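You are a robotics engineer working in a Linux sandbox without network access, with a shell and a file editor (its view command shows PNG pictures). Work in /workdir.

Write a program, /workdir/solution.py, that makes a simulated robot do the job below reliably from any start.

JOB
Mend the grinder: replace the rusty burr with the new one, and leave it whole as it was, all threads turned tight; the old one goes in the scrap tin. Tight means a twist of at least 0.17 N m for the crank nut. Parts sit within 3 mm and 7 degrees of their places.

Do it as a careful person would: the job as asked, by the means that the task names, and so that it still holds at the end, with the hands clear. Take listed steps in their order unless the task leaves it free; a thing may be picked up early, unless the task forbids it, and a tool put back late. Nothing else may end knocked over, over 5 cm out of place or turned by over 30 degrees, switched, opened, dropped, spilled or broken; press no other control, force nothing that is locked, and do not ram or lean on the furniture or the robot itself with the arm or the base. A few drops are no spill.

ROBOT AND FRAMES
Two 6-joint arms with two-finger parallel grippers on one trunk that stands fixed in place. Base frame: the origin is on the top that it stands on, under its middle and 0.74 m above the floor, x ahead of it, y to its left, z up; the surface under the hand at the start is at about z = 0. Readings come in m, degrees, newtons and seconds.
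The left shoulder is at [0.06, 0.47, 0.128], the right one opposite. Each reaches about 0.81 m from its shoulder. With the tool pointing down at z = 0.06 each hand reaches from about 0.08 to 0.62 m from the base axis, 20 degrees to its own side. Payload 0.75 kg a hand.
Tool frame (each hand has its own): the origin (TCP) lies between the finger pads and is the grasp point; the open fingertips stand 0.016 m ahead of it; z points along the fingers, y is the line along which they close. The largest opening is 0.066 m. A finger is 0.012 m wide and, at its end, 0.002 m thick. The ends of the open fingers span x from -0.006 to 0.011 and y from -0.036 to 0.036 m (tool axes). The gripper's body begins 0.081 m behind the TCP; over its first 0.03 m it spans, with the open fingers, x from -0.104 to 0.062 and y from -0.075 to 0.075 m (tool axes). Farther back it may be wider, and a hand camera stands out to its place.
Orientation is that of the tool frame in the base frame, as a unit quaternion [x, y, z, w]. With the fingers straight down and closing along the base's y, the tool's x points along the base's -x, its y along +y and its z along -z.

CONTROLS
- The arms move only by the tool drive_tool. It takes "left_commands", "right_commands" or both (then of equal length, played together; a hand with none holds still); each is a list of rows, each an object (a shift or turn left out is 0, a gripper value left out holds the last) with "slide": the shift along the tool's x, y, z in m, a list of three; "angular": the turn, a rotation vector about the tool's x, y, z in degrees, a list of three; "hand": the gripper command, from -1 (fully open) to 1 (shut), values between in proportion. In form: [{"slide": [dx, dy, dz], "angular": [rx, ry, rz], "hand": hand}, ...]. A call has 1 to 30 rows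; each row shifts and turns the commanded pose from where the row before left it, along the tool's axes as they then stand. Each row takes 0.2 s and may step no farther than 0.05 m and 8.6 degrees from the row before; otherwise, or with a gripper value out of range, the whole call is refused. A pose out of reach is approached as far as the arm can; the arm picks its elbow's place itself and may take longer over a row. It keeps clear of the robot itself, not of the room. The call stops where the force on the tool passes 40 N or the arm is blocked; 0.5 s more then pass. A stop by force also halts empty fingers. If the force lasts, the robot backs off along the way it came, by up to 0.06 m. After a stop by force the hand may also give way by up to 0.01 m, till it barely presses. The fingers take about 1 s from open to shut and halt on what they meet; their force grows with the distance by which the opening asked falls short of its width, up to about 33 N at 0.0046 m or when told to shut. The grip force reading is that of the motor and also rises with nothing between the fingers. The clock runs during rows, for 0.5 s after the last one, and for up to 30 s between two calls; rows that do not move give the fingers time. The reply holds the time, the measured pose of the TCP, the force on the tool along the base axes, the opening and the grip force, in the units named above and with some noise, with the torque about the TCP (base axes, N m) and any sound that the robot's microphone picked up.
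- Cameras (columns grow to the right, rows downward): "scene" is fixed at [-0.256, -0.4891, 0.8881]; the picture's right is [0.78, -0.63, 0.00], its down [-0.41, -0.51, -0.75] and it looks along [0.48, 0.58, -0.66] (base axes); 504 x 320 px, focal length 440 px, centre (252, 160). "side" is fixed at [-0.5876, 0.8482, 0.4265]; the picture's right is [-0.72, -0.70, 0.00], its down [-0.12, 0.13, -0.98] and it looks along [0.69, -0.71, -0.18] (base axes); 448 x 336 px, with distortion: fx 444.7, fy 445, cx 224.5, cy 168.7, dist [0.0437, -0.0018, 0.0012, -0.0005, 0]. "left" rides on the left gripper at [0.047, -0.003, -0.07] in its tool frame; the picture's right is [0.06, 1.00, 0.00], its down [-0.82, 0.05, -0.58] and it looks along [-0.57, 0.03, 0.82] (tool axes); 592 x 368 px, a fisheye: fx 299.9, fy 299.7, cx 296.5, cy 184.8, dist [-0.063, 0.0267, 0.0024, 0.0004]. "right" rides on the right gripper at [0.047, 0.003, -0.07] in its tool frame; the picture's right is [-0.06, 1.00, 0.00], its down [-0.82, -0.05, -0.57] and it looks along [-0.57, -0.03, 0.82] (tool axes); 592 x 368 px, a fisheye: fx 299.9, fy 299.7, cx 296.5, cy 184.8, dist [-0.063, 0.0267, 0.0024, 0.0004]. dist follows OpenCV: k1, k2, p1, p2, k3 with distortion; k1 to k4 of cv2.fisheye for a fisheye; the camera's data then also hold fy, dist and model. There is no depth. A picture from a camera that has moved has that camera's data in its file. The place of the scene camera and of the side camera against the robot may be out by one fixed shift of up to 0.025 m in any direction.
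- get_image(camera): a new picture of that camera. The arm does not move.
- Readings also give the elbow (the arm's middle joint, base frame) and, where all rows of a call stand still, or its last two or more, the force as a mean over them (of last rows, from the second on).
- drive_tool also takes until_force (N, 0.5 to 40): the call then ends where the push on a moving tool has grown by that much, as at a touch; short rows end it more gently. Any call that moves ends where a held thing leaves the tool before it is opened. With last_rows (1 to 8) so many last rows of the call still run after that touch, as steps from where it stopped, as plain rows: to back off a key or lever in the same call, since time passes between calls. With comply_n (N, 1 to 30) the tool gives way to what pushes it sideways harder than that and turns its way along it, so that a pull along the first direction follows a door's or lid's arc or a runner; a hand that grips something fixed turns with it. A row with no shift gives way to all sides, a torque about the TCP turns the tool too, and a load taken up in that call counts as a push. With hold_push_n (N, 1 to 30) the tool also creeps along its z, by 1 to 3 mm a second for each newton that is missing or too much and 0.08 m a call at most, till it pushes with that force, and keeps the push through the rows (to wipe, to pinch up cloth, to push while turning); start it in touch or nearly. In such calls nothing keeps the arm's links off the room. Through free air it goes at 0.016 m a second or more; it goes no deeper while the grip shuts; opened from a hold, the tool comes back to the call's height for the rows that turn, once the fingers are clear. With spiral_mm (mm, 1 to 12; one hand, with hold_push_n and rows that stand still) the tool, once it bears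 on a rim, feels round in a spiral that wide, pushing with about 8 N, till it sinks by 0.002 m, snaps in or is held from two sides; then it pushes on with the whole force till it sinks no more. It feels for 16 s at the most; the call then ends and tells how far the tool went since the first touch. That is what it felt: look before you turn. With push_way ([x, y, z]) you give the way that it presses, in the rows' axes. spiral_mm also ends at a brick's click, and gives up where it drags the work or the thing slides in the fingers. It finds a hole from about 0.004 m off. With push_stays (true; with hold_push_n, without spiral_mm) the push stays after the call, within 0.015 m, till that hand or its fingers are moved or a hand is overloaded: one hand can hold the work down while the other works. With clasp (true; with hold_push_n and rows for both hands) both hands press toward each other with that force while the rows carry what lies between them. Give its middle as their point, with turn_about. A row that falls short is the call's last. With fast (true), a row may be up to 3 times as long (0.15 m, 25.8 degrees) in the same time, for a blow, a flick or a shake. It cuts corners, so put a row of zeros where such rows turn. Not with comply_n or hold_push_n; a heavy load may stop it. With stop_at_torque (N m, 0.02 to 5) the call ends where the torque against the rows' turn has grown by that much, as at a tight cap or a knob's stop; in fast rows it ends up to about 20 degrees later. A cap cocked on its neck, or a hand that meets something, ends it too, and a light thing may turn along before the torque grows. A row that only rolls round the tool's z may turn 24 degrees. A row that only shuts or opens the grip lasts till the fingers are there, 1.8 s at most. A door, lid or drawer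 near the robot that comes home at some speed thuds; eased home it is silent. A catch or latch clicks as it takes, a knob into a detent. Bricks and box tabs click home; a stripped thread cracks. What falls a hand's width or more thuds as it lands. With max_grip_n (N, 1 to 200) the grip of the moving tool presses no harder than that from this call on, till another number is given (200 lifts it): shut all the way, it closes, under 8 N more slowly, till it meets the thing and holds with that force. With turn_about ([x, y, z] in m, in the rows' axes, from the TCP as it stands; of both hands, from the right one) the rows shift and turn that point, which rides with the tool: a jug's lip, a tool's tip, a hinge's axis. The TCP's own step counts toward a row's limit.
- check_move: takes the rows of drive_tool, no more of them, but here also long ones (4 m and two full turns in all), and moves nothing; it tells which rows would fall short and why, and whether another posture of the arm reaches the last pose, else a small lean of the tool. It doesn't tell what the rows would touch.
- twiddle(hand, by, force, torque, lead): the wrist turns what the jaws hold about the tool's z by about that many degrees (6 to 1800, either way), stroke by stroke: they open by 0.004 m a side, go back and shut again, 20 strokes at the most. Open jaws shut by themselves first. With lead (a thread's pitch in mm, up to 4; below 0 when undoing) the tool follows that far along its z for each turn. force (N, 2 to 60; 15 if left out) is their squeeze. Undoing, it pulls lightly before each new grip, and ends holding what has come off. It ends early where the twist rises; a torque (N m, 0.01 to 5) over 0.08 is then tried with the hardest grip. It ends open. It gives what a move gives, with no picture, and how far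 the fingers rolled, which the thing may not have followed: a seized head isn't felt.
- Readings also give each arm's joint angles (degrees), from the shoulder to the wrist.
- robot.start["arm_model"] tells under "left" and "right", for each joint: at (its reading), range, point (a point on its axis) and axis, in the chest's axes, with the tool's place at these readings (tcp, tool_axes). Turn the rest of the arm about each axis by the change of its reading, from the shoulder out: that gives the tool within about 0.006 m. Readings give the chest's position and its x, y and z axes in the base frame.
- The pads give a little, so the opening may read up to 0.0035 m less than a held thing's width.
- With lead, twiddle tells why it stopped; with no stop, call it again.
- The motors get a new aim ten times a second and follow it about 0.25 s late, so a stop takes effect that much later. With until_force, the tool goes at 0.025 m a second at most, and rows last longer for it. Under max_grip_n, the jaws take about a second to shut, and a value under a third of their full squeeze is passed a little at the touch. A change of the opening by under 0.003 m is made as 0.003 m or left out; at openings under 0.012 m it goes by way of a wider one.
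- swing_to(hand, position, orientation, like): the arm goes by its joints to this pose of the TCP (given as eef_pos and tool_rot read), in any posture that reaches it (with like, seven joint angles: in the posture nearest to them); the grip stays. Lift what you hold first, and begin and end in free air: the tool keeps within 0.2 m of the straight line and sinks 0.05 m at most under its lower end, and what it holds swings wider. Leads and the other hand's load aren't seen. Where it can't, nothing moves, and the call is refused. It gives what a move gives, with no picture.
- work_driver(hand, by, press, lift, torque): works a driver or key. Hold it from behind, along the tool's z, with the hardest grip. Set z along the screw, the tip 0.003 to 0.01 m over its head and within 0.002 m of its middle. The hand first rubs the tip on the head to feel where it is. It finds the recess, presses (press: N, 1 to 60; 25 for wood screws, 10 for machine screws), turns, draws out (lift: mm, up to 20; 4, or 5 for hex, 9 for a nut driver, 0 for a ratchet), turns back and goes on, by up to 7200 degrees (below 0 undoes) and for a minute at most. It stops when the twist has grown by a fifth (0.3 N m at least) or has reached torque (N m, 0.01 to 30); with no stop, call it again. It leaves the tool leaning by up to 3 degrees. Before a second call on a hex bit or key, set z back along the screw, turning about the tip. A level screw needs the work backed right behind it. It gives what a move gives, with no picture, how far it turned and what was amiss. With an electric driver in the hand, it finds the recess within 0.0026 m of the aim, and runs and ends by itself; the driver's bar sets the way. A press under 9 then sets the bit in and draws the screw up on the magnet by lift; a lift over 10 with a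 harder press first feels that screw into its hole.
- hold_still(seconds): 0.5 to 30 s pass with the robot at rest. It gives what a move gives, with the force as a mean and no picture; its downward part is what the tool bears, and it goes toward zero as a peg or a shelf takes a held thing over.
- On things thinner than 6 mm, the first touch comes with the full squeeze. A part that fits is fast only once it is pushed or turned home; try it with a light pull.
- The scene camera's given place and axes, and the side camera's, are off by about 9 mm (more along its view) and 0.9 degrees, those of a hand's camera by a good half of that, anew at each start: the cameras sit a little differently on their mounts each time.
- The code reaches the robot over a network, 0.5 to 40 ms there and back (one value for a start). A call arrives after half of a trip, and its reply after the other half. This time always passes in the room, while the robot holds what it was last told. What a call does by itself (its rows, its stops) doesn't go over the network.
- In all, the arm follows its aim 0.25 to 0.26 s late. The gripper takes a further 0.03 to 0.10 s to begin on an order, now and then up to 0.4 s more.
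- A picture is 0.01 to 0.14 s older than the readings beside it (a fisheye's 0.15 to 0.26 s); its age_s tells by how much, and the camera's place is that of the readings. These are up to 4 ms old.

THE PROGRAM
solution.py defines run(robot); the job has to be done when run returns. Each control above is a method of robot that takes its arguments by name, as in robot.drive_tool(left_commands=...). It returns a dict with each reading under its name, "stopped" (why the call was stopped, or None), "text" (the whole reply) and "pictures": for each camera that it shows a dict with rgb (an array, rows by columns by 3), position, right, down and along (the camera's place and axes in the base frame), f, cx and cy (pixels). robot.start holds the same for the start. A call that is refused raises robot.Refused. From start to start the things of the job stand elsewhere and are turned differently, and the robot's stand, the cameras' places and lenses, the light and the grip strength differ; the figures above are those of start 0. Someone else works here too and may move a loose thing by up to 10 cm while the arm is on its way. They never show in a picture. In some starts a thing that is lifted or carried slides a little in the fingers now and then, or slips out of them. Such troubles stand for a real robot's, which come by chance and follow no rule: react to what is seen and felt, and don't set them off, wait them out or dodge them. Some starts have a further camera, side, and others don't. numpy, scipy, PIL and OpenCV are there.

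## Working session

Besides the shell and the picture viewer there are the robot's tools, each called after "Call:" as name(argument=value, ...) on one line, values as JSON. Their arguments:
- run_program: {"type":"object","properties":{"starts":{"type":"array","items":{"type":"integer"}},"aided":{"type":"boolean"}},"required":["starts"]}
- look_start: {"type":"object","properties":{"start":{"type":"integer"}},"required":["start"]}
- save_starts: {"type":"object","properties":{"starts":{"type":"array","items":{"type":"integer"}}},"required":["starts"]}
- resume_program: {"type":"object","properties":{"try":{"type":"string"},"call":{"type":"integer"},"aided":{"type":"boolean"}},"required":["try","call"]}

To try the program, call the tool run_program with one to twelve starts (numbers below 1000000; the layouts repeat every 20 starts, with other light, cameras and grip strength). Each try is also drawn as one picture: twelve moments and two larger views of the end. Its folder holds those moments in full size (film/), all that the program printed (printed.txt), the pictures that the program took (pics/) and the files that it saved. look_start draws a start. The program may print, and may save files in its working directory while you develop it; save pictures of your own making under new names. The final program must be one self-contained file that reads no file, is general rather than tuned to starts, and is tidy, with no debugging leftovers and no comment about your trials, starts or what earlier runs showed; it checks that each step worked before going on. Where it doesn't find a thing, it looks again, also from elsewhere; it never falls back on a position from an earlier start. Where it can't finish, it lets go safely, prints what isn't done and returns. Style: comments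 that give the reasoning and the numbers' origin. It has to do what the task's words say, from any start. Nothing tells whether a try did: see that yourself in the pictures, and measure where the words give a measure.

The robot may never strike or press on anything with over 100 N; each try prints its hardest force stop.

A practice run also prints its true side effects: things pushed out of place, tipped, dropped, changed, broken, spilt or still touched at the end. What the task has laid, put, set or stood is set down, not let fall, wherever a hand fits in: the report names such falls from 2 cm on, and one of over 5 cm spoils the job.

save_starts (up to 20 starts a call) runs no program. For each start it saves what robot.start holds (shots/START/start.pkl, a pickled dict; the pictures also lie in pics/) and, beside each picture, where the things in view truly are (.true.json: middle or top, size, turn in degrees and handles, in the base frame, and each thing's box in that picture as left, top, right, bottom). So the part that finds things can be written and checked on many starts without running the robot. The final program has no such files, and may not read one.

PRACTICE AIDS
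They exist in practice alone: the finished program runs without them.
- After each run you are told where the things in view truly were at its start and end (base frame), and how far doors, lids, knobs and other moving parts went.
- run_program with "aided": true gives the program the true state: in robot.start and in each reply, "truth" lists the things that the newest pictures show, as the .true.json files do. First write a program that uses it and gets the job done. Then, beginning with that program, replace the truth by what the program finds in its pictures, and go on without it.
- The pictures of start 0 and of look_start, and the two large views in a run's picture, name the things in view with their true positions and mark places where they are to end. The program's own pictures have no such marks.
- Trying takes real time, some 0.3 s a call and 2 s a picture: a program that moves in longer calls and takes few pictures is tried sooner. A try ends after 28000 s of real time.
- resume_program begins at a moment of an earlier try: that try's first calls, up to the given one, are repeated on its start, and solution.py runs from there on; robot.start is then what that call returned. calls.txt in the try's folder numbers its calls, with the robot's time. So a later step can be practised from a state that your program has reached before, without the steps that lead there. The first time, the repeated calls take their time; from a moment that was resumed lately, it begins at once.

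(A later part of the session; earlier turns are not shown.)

```bash
cd /workdir && wc -l src/*.py && cat src/a_base.py src/b_vision.py
```

```text
   97 src/a_base.py
  292 src/b_vision.py
  161 src/c_model.py
  255 src/d_hand.py
  174 src/e_room.py
  309 src/f_scene.py
  380 src/g_job.py
 1668 total
import itertools
import math
from collections import namedtuple

import cv2
import numpy as np
from scipy.optimize import least_squares, nnls
from scipy.spatial.transform import Rotation

MM = 0.001
DEG = math.pi / 180
UP = np.array([0.0, 0.0, 1.0])


class Trouble(Exception):
    """The job cannot be finished; the message says why."""


class Setback(Trouble):
    """A step went wrong in a way that a fresh look and another try may mend."""


# ---------------------------------------------------------------- poses (4 x 4 matrices)

def rot(vector):
    return cv2.Rodrigues(np.asarray(vector, float))[0]


def rotvec(R):
    axis = np.array([R[2, 1] - R[1, 2], R[0, 2] - R[2, 0], R[1, 0] - R[0, 1]]) / 2
    sine, cosine = np.linalg.norm(axis), (np.trace(R) - 1) / 2
    if cosine < -0.9:
        return Rotation.from_matrix(R).as_rotvec()
    return axis if sine < 1e-9 else axis * math.atan2(sine, cosine) / sine


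def pose(place=(0, 0, 0), R=None):
    T = np.eye(4)
    T[:3, 3] = place
    if R is not None:
        T[:3, :3] = R
    return T


def upright(x, y, z, yaw=0.0):
    return pose((x, y, z), rot(yaw * UP))


def inv(T):
    return pose(-T[:3, :3].T @ T[:3, 3], T[:3, :3].T)


def apply(T, points):
    return np.asarray(points) @ T[:3, :3].T + T[:3, 3]


def gap(A, B):
    """Shift and turn, along the outer frame's axes, that take pose A to pose B."""
    return np.r_[B[:3, 3] - A[:3, 3], rotvec(B[:3, :3] @ A[:3, :3].T)]


def moved(T, step):
    return pose(T[:3, 3] + step[:3], rot(step[3:]) @ T[:3, :3])


def raised(T, height):
    return pose(height * UP) @ T


def yaw_of(T):
    return math.atan2(T[1, 0] - T[0, 1], T[0, 0] + T[1, 1])


def heading_of(tool):
    return math.atan2(-tool[0, 1], tool[1, 1])


def tilt_of(T):
    return math.acos(min(1.0, max(-1.0, T[2, 2])))


def wrap(angle, period=2 * math.pi):
    return (angle + period / 2) % period - period / 2


def way(angle):
    return np.array([math.cos(angle), math.sin(angle), 0.0])


def square_up(axes):
    u, _, v = np.linalg.svd(np.array(axes, float).T)
    return u @ v


def downward(heading, lean=0.0):
    """Fingers down, the hand camera looking toward heading, the fingers leaning that way."""
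    return rot(heading * UP) @ rot([0, -lean, 0]) @ np.diag([-1.0, 1.0, -1.0])


# ---------------------------------------------------------------- pictures

# Colour of each material as log(r/g), log(g/b) and log brightness, then their spreads, in a
# picture that is balanced on the table top.
COLOURS = {
    "table": ((0.12, 0.29, 5.10), (0.045, 0.07, 0.25)),
    "wood": ((0.41, 0.50, 4.60), (0.09, 0.13, 0.42)),
    "green": ((-0.50, 0.36, 3.75), (0.25, 0.18, 0.55)),
    "brass": ((0.33, 1.40, 4.30), (0.13, 0.40, 0.60)),
    "black": ((0.09, 0.10, 3.75), (0.09, 0.11, 0.42)),
    "red": ((1.35, 0.12, 4.20), (0.35, 0.18, 0.45)),
    "rust": ((0.49, 0.28, 3.95), (0.09, 0.09, 0.45)),
    "steel": ((0.06, 0.08, 5.00), (0.07, 0.09, 0.42)),
}


def sample(image, pixels):
    grid = np.asarray(pixels, np.float32).reshape(len(pixels), -1, 2)
    values = cv2.remap(image, grid[..., 0], grid[..., 1], cv2.INTER_LINEAR,
                       borderMode=cv2.BORDER_REPLICATE)
    return values.reshape(*np.shape(pixels)[:-1], *image.shape[2:])


class View:
    """One picture with its lens, and for each material how well each pixel matches it."""

    def __init__(self, picture):
        raw = np.asarray(picture["rgb"], np.float32)
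        self.height, self.width = raw.shape[:2]
        self.focal = np.array([picture["f"], picture.get("fy", picture["f"])])
        self.centre = np.array([picture["cx"], picture["cy"]])
        self.dist = np.asarray(picture.get("dist", np.zeros(5)), float)
        self.fisheye = picture.get("model") == "fisheye"
        self.T = pose(picture["position"],
                      square_up([picture["right"], picture["down"], picture["along"]]))
        self.rgb = cv2.GaussianBlur(raw, (0, 0), 0.6)
        logs = np.log(self.rgb + 8)
        colour = np.dstack([logs[..., 0] - logs[..., 1], logs[..., 1] - logs[..., 2],
                            np.log(self.rgb.mean(2) + 8)])
        table = np.float32(COLOURS["table"][0])
        on_table = (np.abs(colour - table) < (0.13, 0.14, 0.45)).all(2) & (raw.max(2) < 252)
        if on_table.mean() > 0.04:
            colour -= np.median(colour[on_table], 0) - table
        self.colour = colour
        like = {name: np.exp(-0.5 * (((colour - np.float32(mean)) / np.float32(spread)) ** 2)
                             .sum(2)) / np.float32(np.prod(spread))
                for name, (mean, spread) in COLOURS.items()}
        total = sum(like.values()) + 0.02
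        self.like = {name: value / total for name, value in like.items()}
        self.hidden = np.zeros(raw.shape[:2], np.uint8)

    def project(self, points):
        """Pixels of points given in the camera's frame."""
        X, k = np.asarray(points, float), self.dist
        if self.fisheye:
            r = np.hypot(X[..., 0], X[..., 1]) + 1e-12
            t = np.minimum(np.arctan2(r, X[..., 2]), 1.5)
            t2 = t * t
            bent = t * (1 + t2 * (k[0] + t2 * (k[1] + t2 * (k[2] + t2 * k[3]))))
            return X[..., :2] * (bent / r)[..., None] * self.focal + self.centre
        xy = X[..., :2] / np.maximum(X[..., 2:], 1e-3)
        r2 = np.minimum((xy ** 2).sum(-1, keepdims=True), 2)
        return xy * (1 + r2 * (k[0] + r2 * k[1])) * self.focal + self.centre

    def rays(self, pixels):
        """Unit rays in the camera's frame."""
        xy, k = (np.asarray(pixels, float) - self.centre) / self.focal, self.dist
        t = r = np.linalg.norm(xy, axis=-1, keepdims=True) + 1e-12
        for _ in range(6):
            t2 = t * t
            higher = t2 * (k[2] + t2 * k[3]) if self.fisheye else 0
            t = r / (1 + t2 * (k[0] + t2 * (k[1] + higher)))
        if not self.fisheye:
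            t = np.arctan(t)
        return np.concatenate([xy / r * np.sin(t), np.cos(t)], -1)

    def shows(self, pixels, margin=4):
        inside = ((pixels > margin) & (pixels < (self.width - 1 - margin,
                                                 self.height - 1 - margin))).all(-1)
        return inside & (sample(self.hidden, pixels) == 0)

    def match(self, stuff, points):
        """How much the picture looks like a material at points of the room, and which it shows."""
        pixels = self.project(apply(inv(self.T), points))
        shown = self.shows(pixels)
        return sample(self.like[stuff], pixels) * shown, shown


# ---------------------------------------------------------------- solids and their outlines

class Lathe:
    """A profile of (radius, height) points in mm, swept round an upright axis."""

    def __init__(self, stuff, profile, rims=None, at=(0, 0)):
        self.stuff, self.profile = stuff, np.array(profile, float) * MM
        self.rims = range(len(profile)) if rims is None else rims
        self.at = np.array([*at, 0]) * MM
        self.centre = self.at + self.profile[:, 1].mean() * UP
        self.hull = self.at + np.array([r * way(a) + z * UP for r, z in self.profile
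                                        for a in np.arange(0, 6.2, 0.4 if r > 0.015 else 1)])

    def hit(self, eye, rays):
        o, (dx, dy, dz) = eye - self.at, rays.T
        best = np.full(len(rays), np.inf)
        with np.errstate(divide="ignore", invalid="ignore"):
            for (r0, z0), (r1, z1) in zip(self.profile[:-1], self.profile[1:]):
                if z0 == z1:
                    t = (z0 - o[2]) / dz
                    r = np.hypot(o[0] + t * dx, o[1] + t * dy)
                    best = np.where((t > 0) & (t < best) & ((r - r0) * (r - r1) <= 0), t, best)
                    continue
                slope = (r1 - r0) / (z1 - z0)
                r = r0 + slope * (o[2] - z0)
                a = dx * dx + dy * dy - (slope * dz) ** 2
                b = o[0] * dx + o[1] * dy - r * slope * dz
                root = np.sqrt(b * b - a * (o[0] ** 2 + o[1] ** 2 - r * r))
                for t in ((-b - root) / a, (-b + root) / a):
                    z = o[2] + t * dz
                    best = np.where((t > 0) & (t < best) & ((z - z0) * (z - z1) <= 0), t, best)
        return best

    def edges(self, eye, step):
        """Points and tangents of the rims, and of the flanks where the sight grazes them."""
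        o, points, tangents = eye - self.at, [np.zeros((0, 3))], [np.zeros((0, 3))]
        for r, z in self.profile[list(self.rims)]:
            a = np.linspace(0, 2 * np.pi, max(16, int(2 * np.pi * r / step)), endpoint=False)
            points.append(np.c_[r * np.cos(a), r * np.sin(a), np.full(len(a), z)])
            tangents.append(np.c_[-np.sin(a), np.cos(a), 0 * a])
        for (r0, z0), (r1, z1) in zip(self.profile[:-1], self.profile[1:]):
            if abs(z1 - z0) < 2 * MM:
                continue
            graze = (r0 + (r1 - r0) / (z1 - z0) * (o[2] - z0)) / (math.hypot(*o[:2]) + 1e-9)
            if abs(graze) > 0.98:
                continue
            count = max(1, int(abs(z1 - z0) / step))
            for side in (-1, 1):
                out = way(math.atan2(o[1], o[0]) + side * math.acos(graze))
                a, b = r0 * out + z0 * UP, r1 * out + z1 * UP
                points.append(a + np.outer((np.arange(count) + 0.5) / count, b - a))
                tangents.append(np.tile((b - a) / np.linalg.norm(b - a), (count, 1)))
        return np.vstack(points) + self.at, np.vstack(tangents)


class Box:
    """A block between the given x, y and z limits in mm."""

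    def __init__(self, stuff, x, y, z):
        self.stuff = stuff
        self.low, self.high = np.array([x, y, z], float).T * MM
        self.centre = (self.low + self.high) / 2
        self.hull = np.stack(np.meshgrid(*[np.linspace(a, b, 2 + int((b - a) / 0.02)) for a, b
                                           in zip(self.low, self.high)]), -1).reshape(-1, 3)

    def hit(self, eye, rays):
        with np.errstate(divide="ignore", invalid="ignore"):
            a, b = (self.low - eye) / rays, (self.high - eye) / rays
        near, far = np.minimum(a, b).max(1), np.maximum(a, b).min(1)
        return np.where((near <= far) & (near > 0), near, np.inf)

    def edges(self, eye, step):
        points, tangents = [], []
        for i, j, k in ((0, 1, 2), (1, 2, 0), (2, 0, 1)):
            length = self.high[i] - self.low[i]
            count = int(length / step)
            for a in (self.low, self.high):
                for b in (self.low, self.high):
                    line = np.zeros((count, 3))
                    line[:, i] = self.low[i] + (np.arange(count) + 0.5) / max(count, 1) * length
                    line[:, j], line[:, k] = a[j], b[k]
                    points.append(line)
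                    tangents.append(np.tile(np.eye(3)[i], (count, 1)))
        return np.vstack(points), np.vstack(tangents)


def cast(items, rays):
    """Depth and index (-1: none) of the first of the (solid, pose) items that each ray meets."""
    depths = np.array([solid.hit(inv(T)[:3, 3], rays @ T[:3, :3]) for solid, T in items])
    first = depths.min(0)
    return first, np.where(np.isfinite(first), depths.argmin(0), -1)


# Edge points in the camera's frame, their pixels, outward normals and the material within.
Outline = namedtuple("Outline", "points pixels normals stuff")


def normals_of(view, points, tangents):
    pixels = view.project(points)
    along = view.project(points + 1e-4 * tangents) - pixels
    along /= np.linalg.norm(along, axis=1, keepdims=True) + 1e-12
    return pixels, np.c_[along[:, 1], -along[:, 0]]


def outline(view, solids, T, others=(), spacing=5):
    """Visible edges of solids at pose T where the material changes; others may hide them."""
    eye = inv(T)[:3, 3]
    step = spacing * np.linalg.norm(eye - solids[0].centre) / view.focal[0]
    found = [solid.edges(eye, step) for solid in solids]
    owner = np.concatenate([np.full(len(points), i) for i, (points, _) in enumerate(found)])
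    points = apply(T, np.vstack([points for points, _ in found]))
    pixels, normals = normals_of(view, points, np.vstack([t for _, t in found]) @ T[:3, :3].T)
    keep = view.shows(pixels)
    if not keep.any():
        return Outline(*[np.zeros((0, n)) for n in (3, 2, 2)], np.zeros(0, str))
    owner, points, pixels, normals = owner[keep], points[keep], pixels[keep], normals[keep]
    items = [(solid, T) for solid in solids] + list(others)
    depth, index = cast(items, view.rays(np.vstack([pixels, pixels + normals, pixels - normals])))
    depth, (_, ahead, behind) = depth[:len(pixels)], np.split(index, 3)
    flip = (ahead == owner) & (behind != owner)
    normals[flip] *= -1
    inner, outer = np.where(flip, ahead, behind), np.where(flip, behind, ahead)
    stuff = np.array([solid.stuff for solid, _ in items] + ["none"])
    keep = ((depth > np.linalg.norm(points, axis=1) - 4 * MM) & (inner == owner)
            & (stuff[inner] != stuff[outer]) & (stuff[inner] != "mirror"))
    return Outline(points[keep], pixels[keep], normals[keep], stuff[inner][keep])


# ---------------------------------------------------------------- fitting outlines to a picture

def find_edges(view, edge, reach):
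    """How far along each normal the material ends (pixels), and how sure that is (0 to 1)."""
    s = np.arange(-reach - 2, reach + 2.01, 0.5)
    across = np.c_[-edge.normals[:, 1], edge.normals[:, 0]]
    grid = (edge.pixels[:, None, None] + s[None, :, None, None] * edge.normals[:, None, None]
            + np.array([-1, 0, 1])[None, None, :, None] * across[:, None, None])
    rgb = sample(view.rgb, grid).mean(2)
    like = np.zeros(rgb.shape[:2])
    for stuff in set(edge.stuff):
        mine = edge.stuff == stuff
        like[mine] = sample(view.like[stuff], grid[mine]).mean(2)
    change = np.linalg.norm(rgb[:, 2:] - rgb[:, :-2], axis=2)[:, 2:-2]
    inner, s = change[:, 1:-1], s[4:-4]
    contrast = inner / (rgb.mean(2)[:, 4:-4] + 20)
    score = (((inner >= change[:, :-2]) & (inner > change[:, 2:]))
             * np.clip(like[:, :-8] - like[:, 8:], 0, 1) * np.minimum(contrast / 0.12, 1)
             * (1 + 0.3 * np.minimum(contrast, 1)) * (1 - 0.3 * (s / reach) ** 2))
    rows, best = np.arange(len(score)), score.argmax(1)
    a, b, c = (change[rows, best + i] for i in range(3))
    score = score[rows, best]
    return (s[best] + np.clip(0.25 * (a - c) / np.minimum(a - 2 * b + c, -1e-6), -0.5, 0.5),
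            np.minimum(score / 0.5, 1) * (score > 0.12))


def best_shift(view, edge, reach):
    """The shift in pixels that lays an outline best over its materials."""
    steps = np.arange(-reach, reach + 1, 2.0)
    shifts = np.stack(np.meshgrid(steps, steps), -1).reshape(-1, 2)
    total = np.zeros(len(shifts))
    for stuff in set(edge.stuff):
        mine = np.flatnonzero(edge.stuff == stuff)
        some = mine[::max(1, len(mine) // 60)]
        like = cv2.GaussianBlur(view.like[stuff], (0, 0), 1.5)
        at, out = edge.pixels[some][:, None] + shifts, 3 * edge.normals[some][:, None]
        total += len(mine) ** 0.5 * (sample(like, at - out) - sample(like, at + out)).mean(0)
    return shifts[total.argmax()]


# A fitted pose, its information matrix (shift and turn of the frame that was fitted), the share of
# the outline that the picture bears out, and the number of such points.
Fit = namedtuple("Fit", "T info share count")
NO_FIT = Fit(np.eye(4), np.zeros((6, 6)), 0.0, 0)


def fit(view, outline_at, guess, spread, about, shift=0, reaches=(9, 6, 4, 3, 2, 2)):
    """Moves a pose (in the camera's frame) till its outline lies on the picture's edges.

    spread is how far the guess is trusted, as shifts and turns of the frame "about" that rides
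    on the thing; with shift, the outline is first sought that many pixels round the guess.
    """
    start = T = guess @ about
    prior = np.diag(1 / np.square(spread))
    for reach in ([None] if shift else []) + list(reaches):
        edge = outline_at(T @ inv(about))
        if len(edge.pixels) < 12:
            return NO_FIT
        slope = np.stack([((view.project(edge.points + 1e-5 * axis) - edge.pixels)
                           * edge.normals).sum(1) / 1e-5 for axis in T[:3, :3].T], 1)
        J = np.c_[slope, np.cross(apply(inv(T), edge.points), slope)]
        if reach is None:
            off, sure, reach = edge.normals @ best_shift(view, edge, shift), 1.0, 1000
        else:
            off, sure = find_edges(view, edge, reach)
        back, step = gap(np.eye(4), inv(T) @ start), np.zeros(6)
        for _ in range(5):
            # Neighbouring points share their errors, so each counts as good to one pixel.
            weight = sure / (1 + ((off - J @ step) / max(0.5, reach / 4)) ** 2)
            info = J.T @ (J * weight[:, None])
            step = np.linalg.solve(info + prior, J.T @ (weight * off) + prior @ back)
        T = T @ moved(np.eye(4), step)
    good = (sure > 0) & (np.abs(off - J @ step) < 1.2)
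    return Fit(T @ inv(about), info, good.mean(), int(good.sum()))
```

```bash
cd /workdir && cat src/c_model.py src/d_hand.py
```

```text
# ---------------------------------------------------------------- the things of the job

class Thing:
    """Something to be found in pictures. Its solids are in mm, measured in close pictures; those
    of the grinder's parts are given as they sit in the whole grinder, crank toward -y.

    blob is a disc or ring that it shows from above: material, centre, inner and outer radius.
    marks tell its turn: a material and points that show it. It looks the same after period.
    """

    def __init__(self, name, solids, blob, marks=None, period=2 * math.pi):
        self.name, self.solids, self.period = name, solids, period
        self.stuff, self.anchor, self.radii = blob[0], np.array(blob[1]) * MM, np.array(blob[2:]) * MM
        self.marks = marks and (marks[0], np.array(marks[1]) * MM)
        self.hull = np.vstack([solid.hull for solid in solids])
        self.foot = self.hull[:, 2].min()
        self.middle = pose((self.hull.min(0) + self.hull.max(0)) / 2)
        self.T, self.seen = None, False

    def points(self, T=None):
        return apply(self.T if T is None else T, self.hull)

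    def standing(self, x, y, yaw, on=0.0):
        return upright(x, y, on - self.foot, yaw)


class Part(Thing):
    """A thing that is carried: the pads take it at the height pad on its axis, where it is width
    wide. On the way to its seat it has to enter something at each of the heights in gates.
    grips lists the hand's turn and lean against it, each with a measure of how awkward it is."""

    def __init__(self, name, solids, blob, marks, period, pad, width, gates, grips):
        super().__init__(name, solids, blob, marks, period)
        self.pad, self.width = pad * MM, width * MM
        self.gates = [gate * MM for gate in gates]
        self.grips = [(self.grip(turn * DEG, lean * DEG), cost) for turn, lean, cost in grips]
        self.clear = max(self.gates[0], SHAFT_TIP - self.foot if width > 30 else 0)
        self.opening = min(OPEN, self.width + 0.024)
        self.hand_shape = hand_points(self.opening)

    def grip(self, turn, lean):
        """The tool's pose in the part's frame. A leaning hand has the part mid-pad; an upright
        one has it on the wrist's axis, so that it can be turned."""
        R = downward(turn, lean)
        return pose(self.pad * UP - R @ (PAD if lean else PAD * UP), R)


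OPEN = 0.066
PAD = np.array([4, 0, 14]) * MM
SHAFT_TIP = 194 * MM
TIN_FLOOR = 4 * MM


def body():
    """Bare steel only mirrors what is round it, so it hides things but gives no outline."""
    return Thing("grinder", [
        Box("wood", (-60.2, 60.2), (-60.2, 60.2), (88.8, 97)),
        Box("wood", (-54.5, 54.5), (-54.5, 54.5), (10, 88.8)),
        Box("wood", (-61.2, 61.2), (-77, 77), (0, 10)),
        Box("mirror", (-72, -54), (-7, 7), (27, 41)),
        Lathe("black", [(31.9, 97), (31.9, 107.5), (26, 107.5)], rims=[0, 1]),
        Lathe("mirror", [(5, 97), (5, 180), (3, 180), (3, 194), (0, 194)], rims=[]),
    ], ("green", (0, 0, 150), 24, 48))


def tin():
    return Thing("scrap tin", [Box("red", (-63, 63), (-53, 53), (0, 25))],
                 ("red", (0, 0, 15), 0, 58),
                 ("red", [(x, y, 22) for x in (-60, 60) for y in (-46, -20, 20, 46)]), math.pi)


def nut():
    return Part("crank nut", [
        Lathe("brass", [(7.1, 181), (7.1, 186.7), (12.5, 186.7), (12.5, 195), (0, 195)],
              rims=[0, 2, 3]),
    ], ("brass", (0, 0, 192), 4, 12), None, None, pad=185.5, width=24, gates=[13],
        grips=[(turn, 0, 0) for turn in range(0, 360, 15)])


def crank():
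    return Part("crank", [
        Lathe("black", [(10.9, 169), (10.9, 181), (4, 181)], rims=[0, 1]),
        Box("black", (-6.9, 6.9), (-89, 0), (169.5, 174)),
        Lathe("wood", [(7, 174), (7, 181.1), (12.9, 189), (12.9, 203.9), (10.6, 207.5), (7, 209),
                       (0, 209)], rims=range(6), at=(0, -82.2)),
    ], ("wood", (0, -82.2, 200), 0, 12), ("black", [(0, y, 174) for y in range(-50, 1, 7)]),
        2 * math.pi, pad=175, width=21.5, gates=[25, 11], grips=[(-90, 12, 0), (90, 12, 0)])


def hopper():
    return Part("hopper", [
        Lathe("green", [(29.1, 107), (29.1, 119.5), (50.3, 151), (50.3, 152), (47.7, 152),
                        (25.5, 118)], rims=[0, 2, 3]),
        Lathe("green", [(10.9, 138), (10.9, 169), (5, 169)], rims=[0, 1]),
        Box("green", (-4, 4), (-44, 44), (142, 147)),
    ], ("green", (0, 0, 150), 24, 48),
        ("green", [(0, y, 147) for y in range(-42, 43, 3) if abs(y) > 12]), math.pi,
        pad=153, width=21.5, gates=[56, 42, 12], grips=[(-90, 12, 0), (90, 12, 0)])


def burr(name, top, wall):
    """A ring with two ears. The new one's top is matt, while its walls mirror the table."""
    ears = [Box(stuff, (-8.4, 8.4), y, z) for y in ((24, 32.1), (-32.1, -24))
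            for stuff, z in ((top, (105, 106)), (wall, (97, 105)))]
    return Part(name, [
        Lathe(top, [(24.9, 118.3), (24.9, 119), (20.6, 119)]),
        Lathe(wall, [(24.9, 97), (24.9, 118.3)], rims=[0]),
        Lathe(wall, [(20.6, 119), (16, 97)], rims=[1]),
    ] + ears, (top, (0, 0, 119), 20, 25),
        (top, [(x, y, 106) for x in (-5, 0, 5) for y in (-30, -28, 28, 30)]), math.pi,
        pad=113.5, width=49.5, gates=[11],
        grips=[(ear + turn, lean, (turn / 60) ** 2 + (lean > 12) / 2) for ear in (-90, 90)
               for turn in range(-60, 61, 15) for lean in (12, 24)])


def hand_points(width):
    """Points on the underside of the fingers, their rail, the camera and the motor's box."""
    half = width / MM / 2
    blocks = [((0, 10), (half, half + 3), 16), ((-8, 14), (half, half + 10), -6),
              ((-18, 18), (half, half + 20), -28), ((-27, 20), (half, half + 32), -52),
              ((-28, 28), (0, 80), -72), ((40, 66), (0, 22), -58), ((-104, -50), (0, 45), -94),
              ((-50, 62), (0, 45), -100)]
    points = np.vstack([Box("black", x, y, (z, z)).hull for x, y, z in blocks])
    return np.unique(np.vstack([points, points * (1, -1, 1)]), axis=0)


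def finger_edges(width):
    """Three straight outline edges of each finger, as (side, from, to) in the tool frame."""
    for side in (-1, 1):
        near, far = (np.array([x * MM, side * width / 2, 16 * MM]) for x in (9.6, -0.8))
        yield side, far + 55 * MM * np.array([-0.37, side * 0.10, -1]), far
        yield side, far, near
        yield side, near, near + 22 * MM * np.array([0.20, side * 0.43, -1])


def finger_outline(view, width, T):
    points, tangents = [], []
    for side, a, b in finger_edges(width):
        share = np.linspace(0.12, 0.88, max(8, int(np.linalg.norm(b - a) / (1.5 * MM))))
        points.append(a + np.outer(share, b - a))
        tangents.append(np.tile(side * (b - a), (len(share), 1)))
    points = apply(T, np.vstack(points))
    pixels, normals = normals_of(view, points, np.vstack(tangents) @ T[:3, :3].T)
    keep = view.shows(pixels)
    return Outline(points[keep], pixels[keep], normals[keep], np.full(keep.sum(), "black"))


def hide_fingers(view, width, T):
    """Marks the pixels that the fingers and their carriers cover."""
    for side in (-1, 1):
        corners = np.array([(-27, 7, -54), (-0.8, 0, 16), (9.6, 0, 16), (13.6, 8.6, -4),
                            (17, 30, -20), (18, 70, -22), (-27, 90, -54)]) * (MM, side * MM, MM)
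        corners[:, 1] += side * width / 2
        rim = np.vstack([np.linspace(a, b, 10) for a, b in zip(corners, np.roll(corners, -1, 0))])
        shape = [np.round(view.project(apply(T, rim))).astype(np.int32)]
        cv2.fillPoly(view.hidden, shape, 1)
        cv2.polylines(view.hidden, shape, True, 1, 7)
    view.hidden[view.rays(np.dstack(np.meshgrid(np.arange(view.width), np.arange(view.height))))
                [..., 2] < 0.47] = 1


# ---------------------------------------------------------------- one arm and its camera

JOINTS = [0, 1, 3, 4, 5, 6]
# Friction lets each joint stand anywhere within this band round its command (measured by
# running the joints slowly to and fro).
PLAY = np.array([0.72, 1.45, 1.2, 0.35, 0.5, 0.65]) * DEG
# From arm_model: the wrist lies this far behind the TCP, and two links of about equal length
# join it to the shoulder. At REACH the elbow is still bent by 15 degrees.
WRIST, LINK, REACH = 0.2, 0.303, 0.601


class Hand:
    """An arm. Its poses are true ones: the readings plus joint offsets found by its camera."""

    def __init__(self, robot, side):
        self.robot, self.side = robot, side
        model, chest = robot.start["arm_model"][side], np.array(robot.start["chest position"])
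        self.at = np.radians(model["at"])[JOINTS]
        self.limits = np.radians(model["range"])[JOINTS]
        self.points = np.array(model["point"])[JOINTS] + chest
        self.axes = np.array(model["axis"])[JOINTS]
        self.axes /= np.linalg.norm(self.axes, axis=1, keepdims=True)
        self.tool = pose(np.array(model["tcp"]) + chest, square_up(model["tool_axes"]))
        self.shoulder = self.points[1]
        self.offset, self.sag = np.zeros(6), np.zeros(6)
        self.load = self.held = self.squeezed = None
        self.read(robot.start)
        self.forget_command()
        view = View(robot.start["pictures"][side])
        self.eye = inv(self.T) @ view.T
        self.eye_known = self.find_fingers(view)

    def fk(self, q):
        """Tool pose and Jacobian at joint angles q."""
        T, axes, points = np.eye(4), [], []
        for axis, point, angle in zip(self.axes, self.points, q - self.at):
            axes.append(T[:3, :3] @ axis)
            points.append(apply(T, point))
            R = rot(axis * angle)
            T = T @ pose(point - R @ point, R)
        T, axes = T @ self.tool, np.array(axes)
        return T, np.vstack([np.cross(axes, T[:3, 3] - np.array(points)).T, axes.T])

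    def ik(self, T, q):
        """Joint readings near q that bring the tool truly to T, or None."""
        q = q + self.offset
        for _ in range(40):
            now, J = self.fk(q)
            error = gap(now, T)
            if np.abs(error).max() < 5e-6:
                return q - self.offset
            step = np.linalg.solve(J.T @ J + 1e-6 * np.eye(6), J.T @ error)
            q = q + step * min(1, 0.4 / np.abs(step).max())
            q[2] = max(q[2], 3 * DEG)
        return None

    @property
    def T(self):
        return self.fk(self.q + self.offset)[0]

    def bearing(self, place):
        return math.atan2(place[1] - self.shoulder[1], place[0] - self.shoulder[0])

    def roll_at(self, T):
        """The last joint's angle with the tool at T."""
        return wrap(heading_of(T) - self.bearing(T[:3, 3]))

    def links(self, T):
        """Wrist and elbow with the tool at T."""
        wrist = T[:3, 3] - WRIST * T[:3, 2]
        out = wrist - self.shoulder
        over = UP - out * out[2] / (out @ out)
        rise = math.sqrt(max(0.0, LINK ** 2 - out @ out / 4))
        return wrist, self.shoulder + out / 2 + rise * over / np.linalg.norm(over)

    def strain(self, T):
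        """0 for an easy posture, rising to about 1 at a joint's limit, and infinite beyond."""
        wrist, elbow = self.links(T)
        span, roll = np.linalg.norm(wrist - self.shoulder), abs(self.roll_at(T))
        bend = math.acos(np.clip((wrist - elbow) @ T[:3, 2] / LINK, -1, 1))
        if (span > REACH or math.hypot(*(wrist - self.shoulder)[:2]) < 0.16 or roll > 160 * DEG
                or bend > 123 * DEG):
            return math.inf
        return (max(0.0, span - 0.54) / (REACH - 0.54)) ** 2 + 0.5 * (roll / math.pi) ** 2

    def headroom(self, T):
        """How far the tool can rise from T."""
        out = self.links(T)[0] - self.shoulder
        return min(math.sqrt(max(0.0, REACH ** 2 - out[:2] @ out[:2])) - out[2], 0.38 - T[2, 3])

    def between(self, A, B, share):
        """A pose on the way from A to B that turns the way the last joint's range allows."""
        turn = (self.bearing(B[:3, 3]) + self.roll_at(B)) - (self.bearing(A[:3, 3]) + self.roll_at(A))
        tilt = rotvec(rot(-turn * UP) @ B[:3, :3] @ A[:3, :3].T)
        return pose(A[:3, 3] + share * (B[:3, 3] - A[:3, 3]),
                    rot(share * turn * UP) @ rot(share * tilt) @ A[:3, :3])

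    def read(self, reply):
        side = self.side
        told = pose(reply[side + "_eef_pos"],
                    Rotation.from_quat(reply[side + "_tool_rot"]).as_matrix())
        q = np.radians(reply[side + "_joint angles"])[JOINTS]
        # Angles come in steps of 0.1 degree, the place in steps of 0.1 mm: blend the two.
        T, J = self.fk(q)
        weight = np.repeat([1 / 1e-4, 1 / 1.2e-3], 3)
        A = J * weight[:, None]
        self.q = q + np.linalg.solve(A.T @ A + np.eye(6) / 8e-4 ** 2, A.T @ (gap(T, told) * weight))
        self.width = reply[side + "_gripper_width"]
        self.force = np.array(reply[side + "_wrist_force"])
        self.twist = reply[side + "_ft_torque"][2]
        return reply

    def forget_command(self):
        """After a call that moved the arm by itself, its command is about where it stands."""
        self.command = self.q.copy()

    def send(self, commands, rest=0, **options):
        """Drives through joint commands, then stands still for rest rows."""
        rows, before = [], self.fk(self.command)[0]
        for q in commands:
            after = self.fk(q)[0]
            step = inv(before) @ after
            rows.append({"slide": step[:3, 3].tolist(),
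                         "angular": (rotvec(step[:3, :3]) / DEG).tolist()})
            before = after
        reply = self.read(self.robot.drive_tool(**{self.side + "_commands": rows + [{}] * rest},
                                                **options))
        if reply["stopped"]:
            self.forget_command()
        elif commands:
            self.command = commands[-1].copy()
        if self.load and (abs(self.width - self.squeezed) > 5 * MM
                          or "left the tool" in (reply["stopped"] or "")):
            part = self.load
            self.let_go(part.opening)
            raise Setback(f"the {part.name} slipped out of the fingers")
        if reply["stopped"] and not options:
            raise Setback(f"the {self.side} arm {reply['stopped']}")
        return reply

    def follow(self, path, touching=False):
        """Runs through joint readings, leading each joint by half its play the way it turns.
        What a joint still trails by in free air is its sag under the load."""
        for first in range(0, len(path), 28):
            start, last, command = self.q, self.q, self.command
            sense, commands = np.zeros(6), []
            for q in path[first:first + 28]:
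                turns = np.abs(q - last) > 0.1 * DEG
                sense = np.where(turns, np.sign(q - last), sense)
                command = np.where(turns, q + self.sag + 0.85 * sense * PLAY / 2, command)
                last = np.where(turns, q, last)
                commands.append(command)
            self.send(commands)
            slid = (sense != 0) & (np.abs(self.q - start) > 0.3 * DEG) & (not touching)
            lag = self.command - self.q - 0.85 * sense * PLAY / 2
            self.sag += slid * 0.5 * (lag - self.sag)

    def line(self, *poses, step=0.015, touching=False):
        """Moves the tool in straight lines through poses, by step or 6 degrees a row at most."""
        start, q, path = self.T, self.q, []
        for T in poses:
            turn = np.linalg.norm(gap(start, self.between(start, T, 0.25))[3:]) * 4
            count = max(1, math.ceil(np.linalg.norm(T[:3, 3] - start[:3, 3]) / step),
                        math.ceil(turn / (6 * DEG)))
            for i in range(1, count + 1):
                q = self.ik(self.between(start, T, i / count), q)
                if q is None:
                    raise Setback(f"the {self.side} arm cannot reach {np.round(T[:3, 3], 3)}")
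                path.append(q)
            start = T
        self.follow(path, touching)

    def settle(self, T, within=0.5 * MM, tries=8):
        """Creeps onto T, by choice with the joints that friction already lets slide that way."""
        weight = np.array([1, 1, 0.5, 0.08, 0.08, 0.08])
        for _ in range(tries):
            now, J = self.fk(self.q + self.offset)
            error = gap(now, T)
            if (math.hypot(*error[:2]) < within and abs(error[2]) < 3 * within
                    and np.linalg.norm(error[3:]) < 0.8 * DEG):
                return True
            A, lag = J * weight[:, None], self.command - self.q - self.sag
            lever = np.linalg.norm(A, axis=0)
            slack = np.maximum(0, 0.4 - np.r_[lag / PLAY, -lag / PLAY])
            cost = np.diag(np.tile(lever, 2) * (0.12 + 0.7 * slack))
            both = nnls(np.vstack([np.c_[A, -A], cost]), np.r_[error * weight, np.zeros(12)])[0]
            step = both[:6] - both[6:]
            jump = np.sign(step) * np.maximum(0, 0.275 * PLAY - np.sign(step) * lag)
            step = np.clip((np.abs(step) * lever > 0.2 * MM) * (step + jump), -2 * DEG, 2 * DEG)
            self.send([self.command + step])
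        return False

    def roll(self, to, step=20 * DEG, **options):
        """Turns the last joint alone; tells whether a stop ended that early."""
        count = max(1, math.ceil(abs(to - self.command[5]) / step))
        commands = list(np.linspace(self.command, np.r_[self.command[:5], to], count + 1)[1:])
        while commands:
            now, commands = commands[:28], commands[28:]
            if self.send(now, rest=0 if commands else 2, **options)["stopped"]:
                return True
        return False

    def nudge(self, rise):
        """Shifts the command up or down, whether the tool can follow or not."""
        step = np.linalg.solve(self.fk(self.command)[1], [0, 0, rise, 0, 0, 0])
        self.send([self.command + step / 2, self.command + step], rest=1)

    def relax(self):
        """Takes the push off, so that nothing springs when the fingers open."""
        lag = self.command - self.q - self.sag
        self.send([self.q + self.sag + np.clip(lag, -PLAY / 4, PLAY / 4)])

    def jaws(self, width):
        rows = [{"hand": float(np.clip(1 - 2 * width / OPEN, -1, 1))}]
        self.read(self.robot.drive_tool(**{self.side + "_commands": rows}))

    def take(self, part):
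        self.jaws(0)
        if abs(self.width - part.width) > 3 * MM:
            raise Setback(f"the fingers did not close on the {part.name}")
        self.load, self.held, self.squeezed = part, inv(self.T) @ part.T, self.width

    def let_go(self, width):
        if self.load:
            self.load.T, self.load.seen, self.load = self.T @ self.held, False, None
        self.jaws(width)

    def look(self):
        """A picture taken at rest, with the camera's true place and the fingers masked out."""
        self.read(self.robot.hold_still(seconds=0.5))
        view = View(self.robot.get_image(camera=self.side)["pictures"][self.side])
        view.T = self.T @ self.eye
        if not self.eye_known and self.width > OPEN - MM:
            self.eye_known = self.find_fingers(view)
            view.T = self.T @ self.eye
        hide_fingers(view, self.width, inv(self.eye))
        return view

    def find_fingers(self, view):
        """Finds how the camera sits on the hand, from the open fingers' outline."""
        guess = inv(self.eye)
        edge = finger_outline(view, self.width, guess)
        steps = np.arange(-22, 23, 2.0) * MM
        shifts = np.stack(np.meshgrid(steps, steps, steps), -1).reshape(-1, 3)
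        black = cv2.GaussianBlur(view.like["black"], (0, 0), 3)
        at, out = view.project(edge.points[::3, None] + shifts), 5 * edge.normals[::3, None]
        best = shifts[(sample(black, at - out) - sample(black, at + out)).mean(0).argmax()]
        found = fit(view, lambda T: finger_outline(view, self.width, T), pose(best) @ guess,
                    [5 * MM] * 3 + [0.35 * DEG, 0.15 * DEG, 0.35 * DEG], pose(PAD))
        say("fingers", self.side, found.share, mmdeg(gap(self.eye, inv(found.T))))  #D
        if found.share > 0.8:
            self.eye = inv(found.T)
        return found.share > 0.8
```

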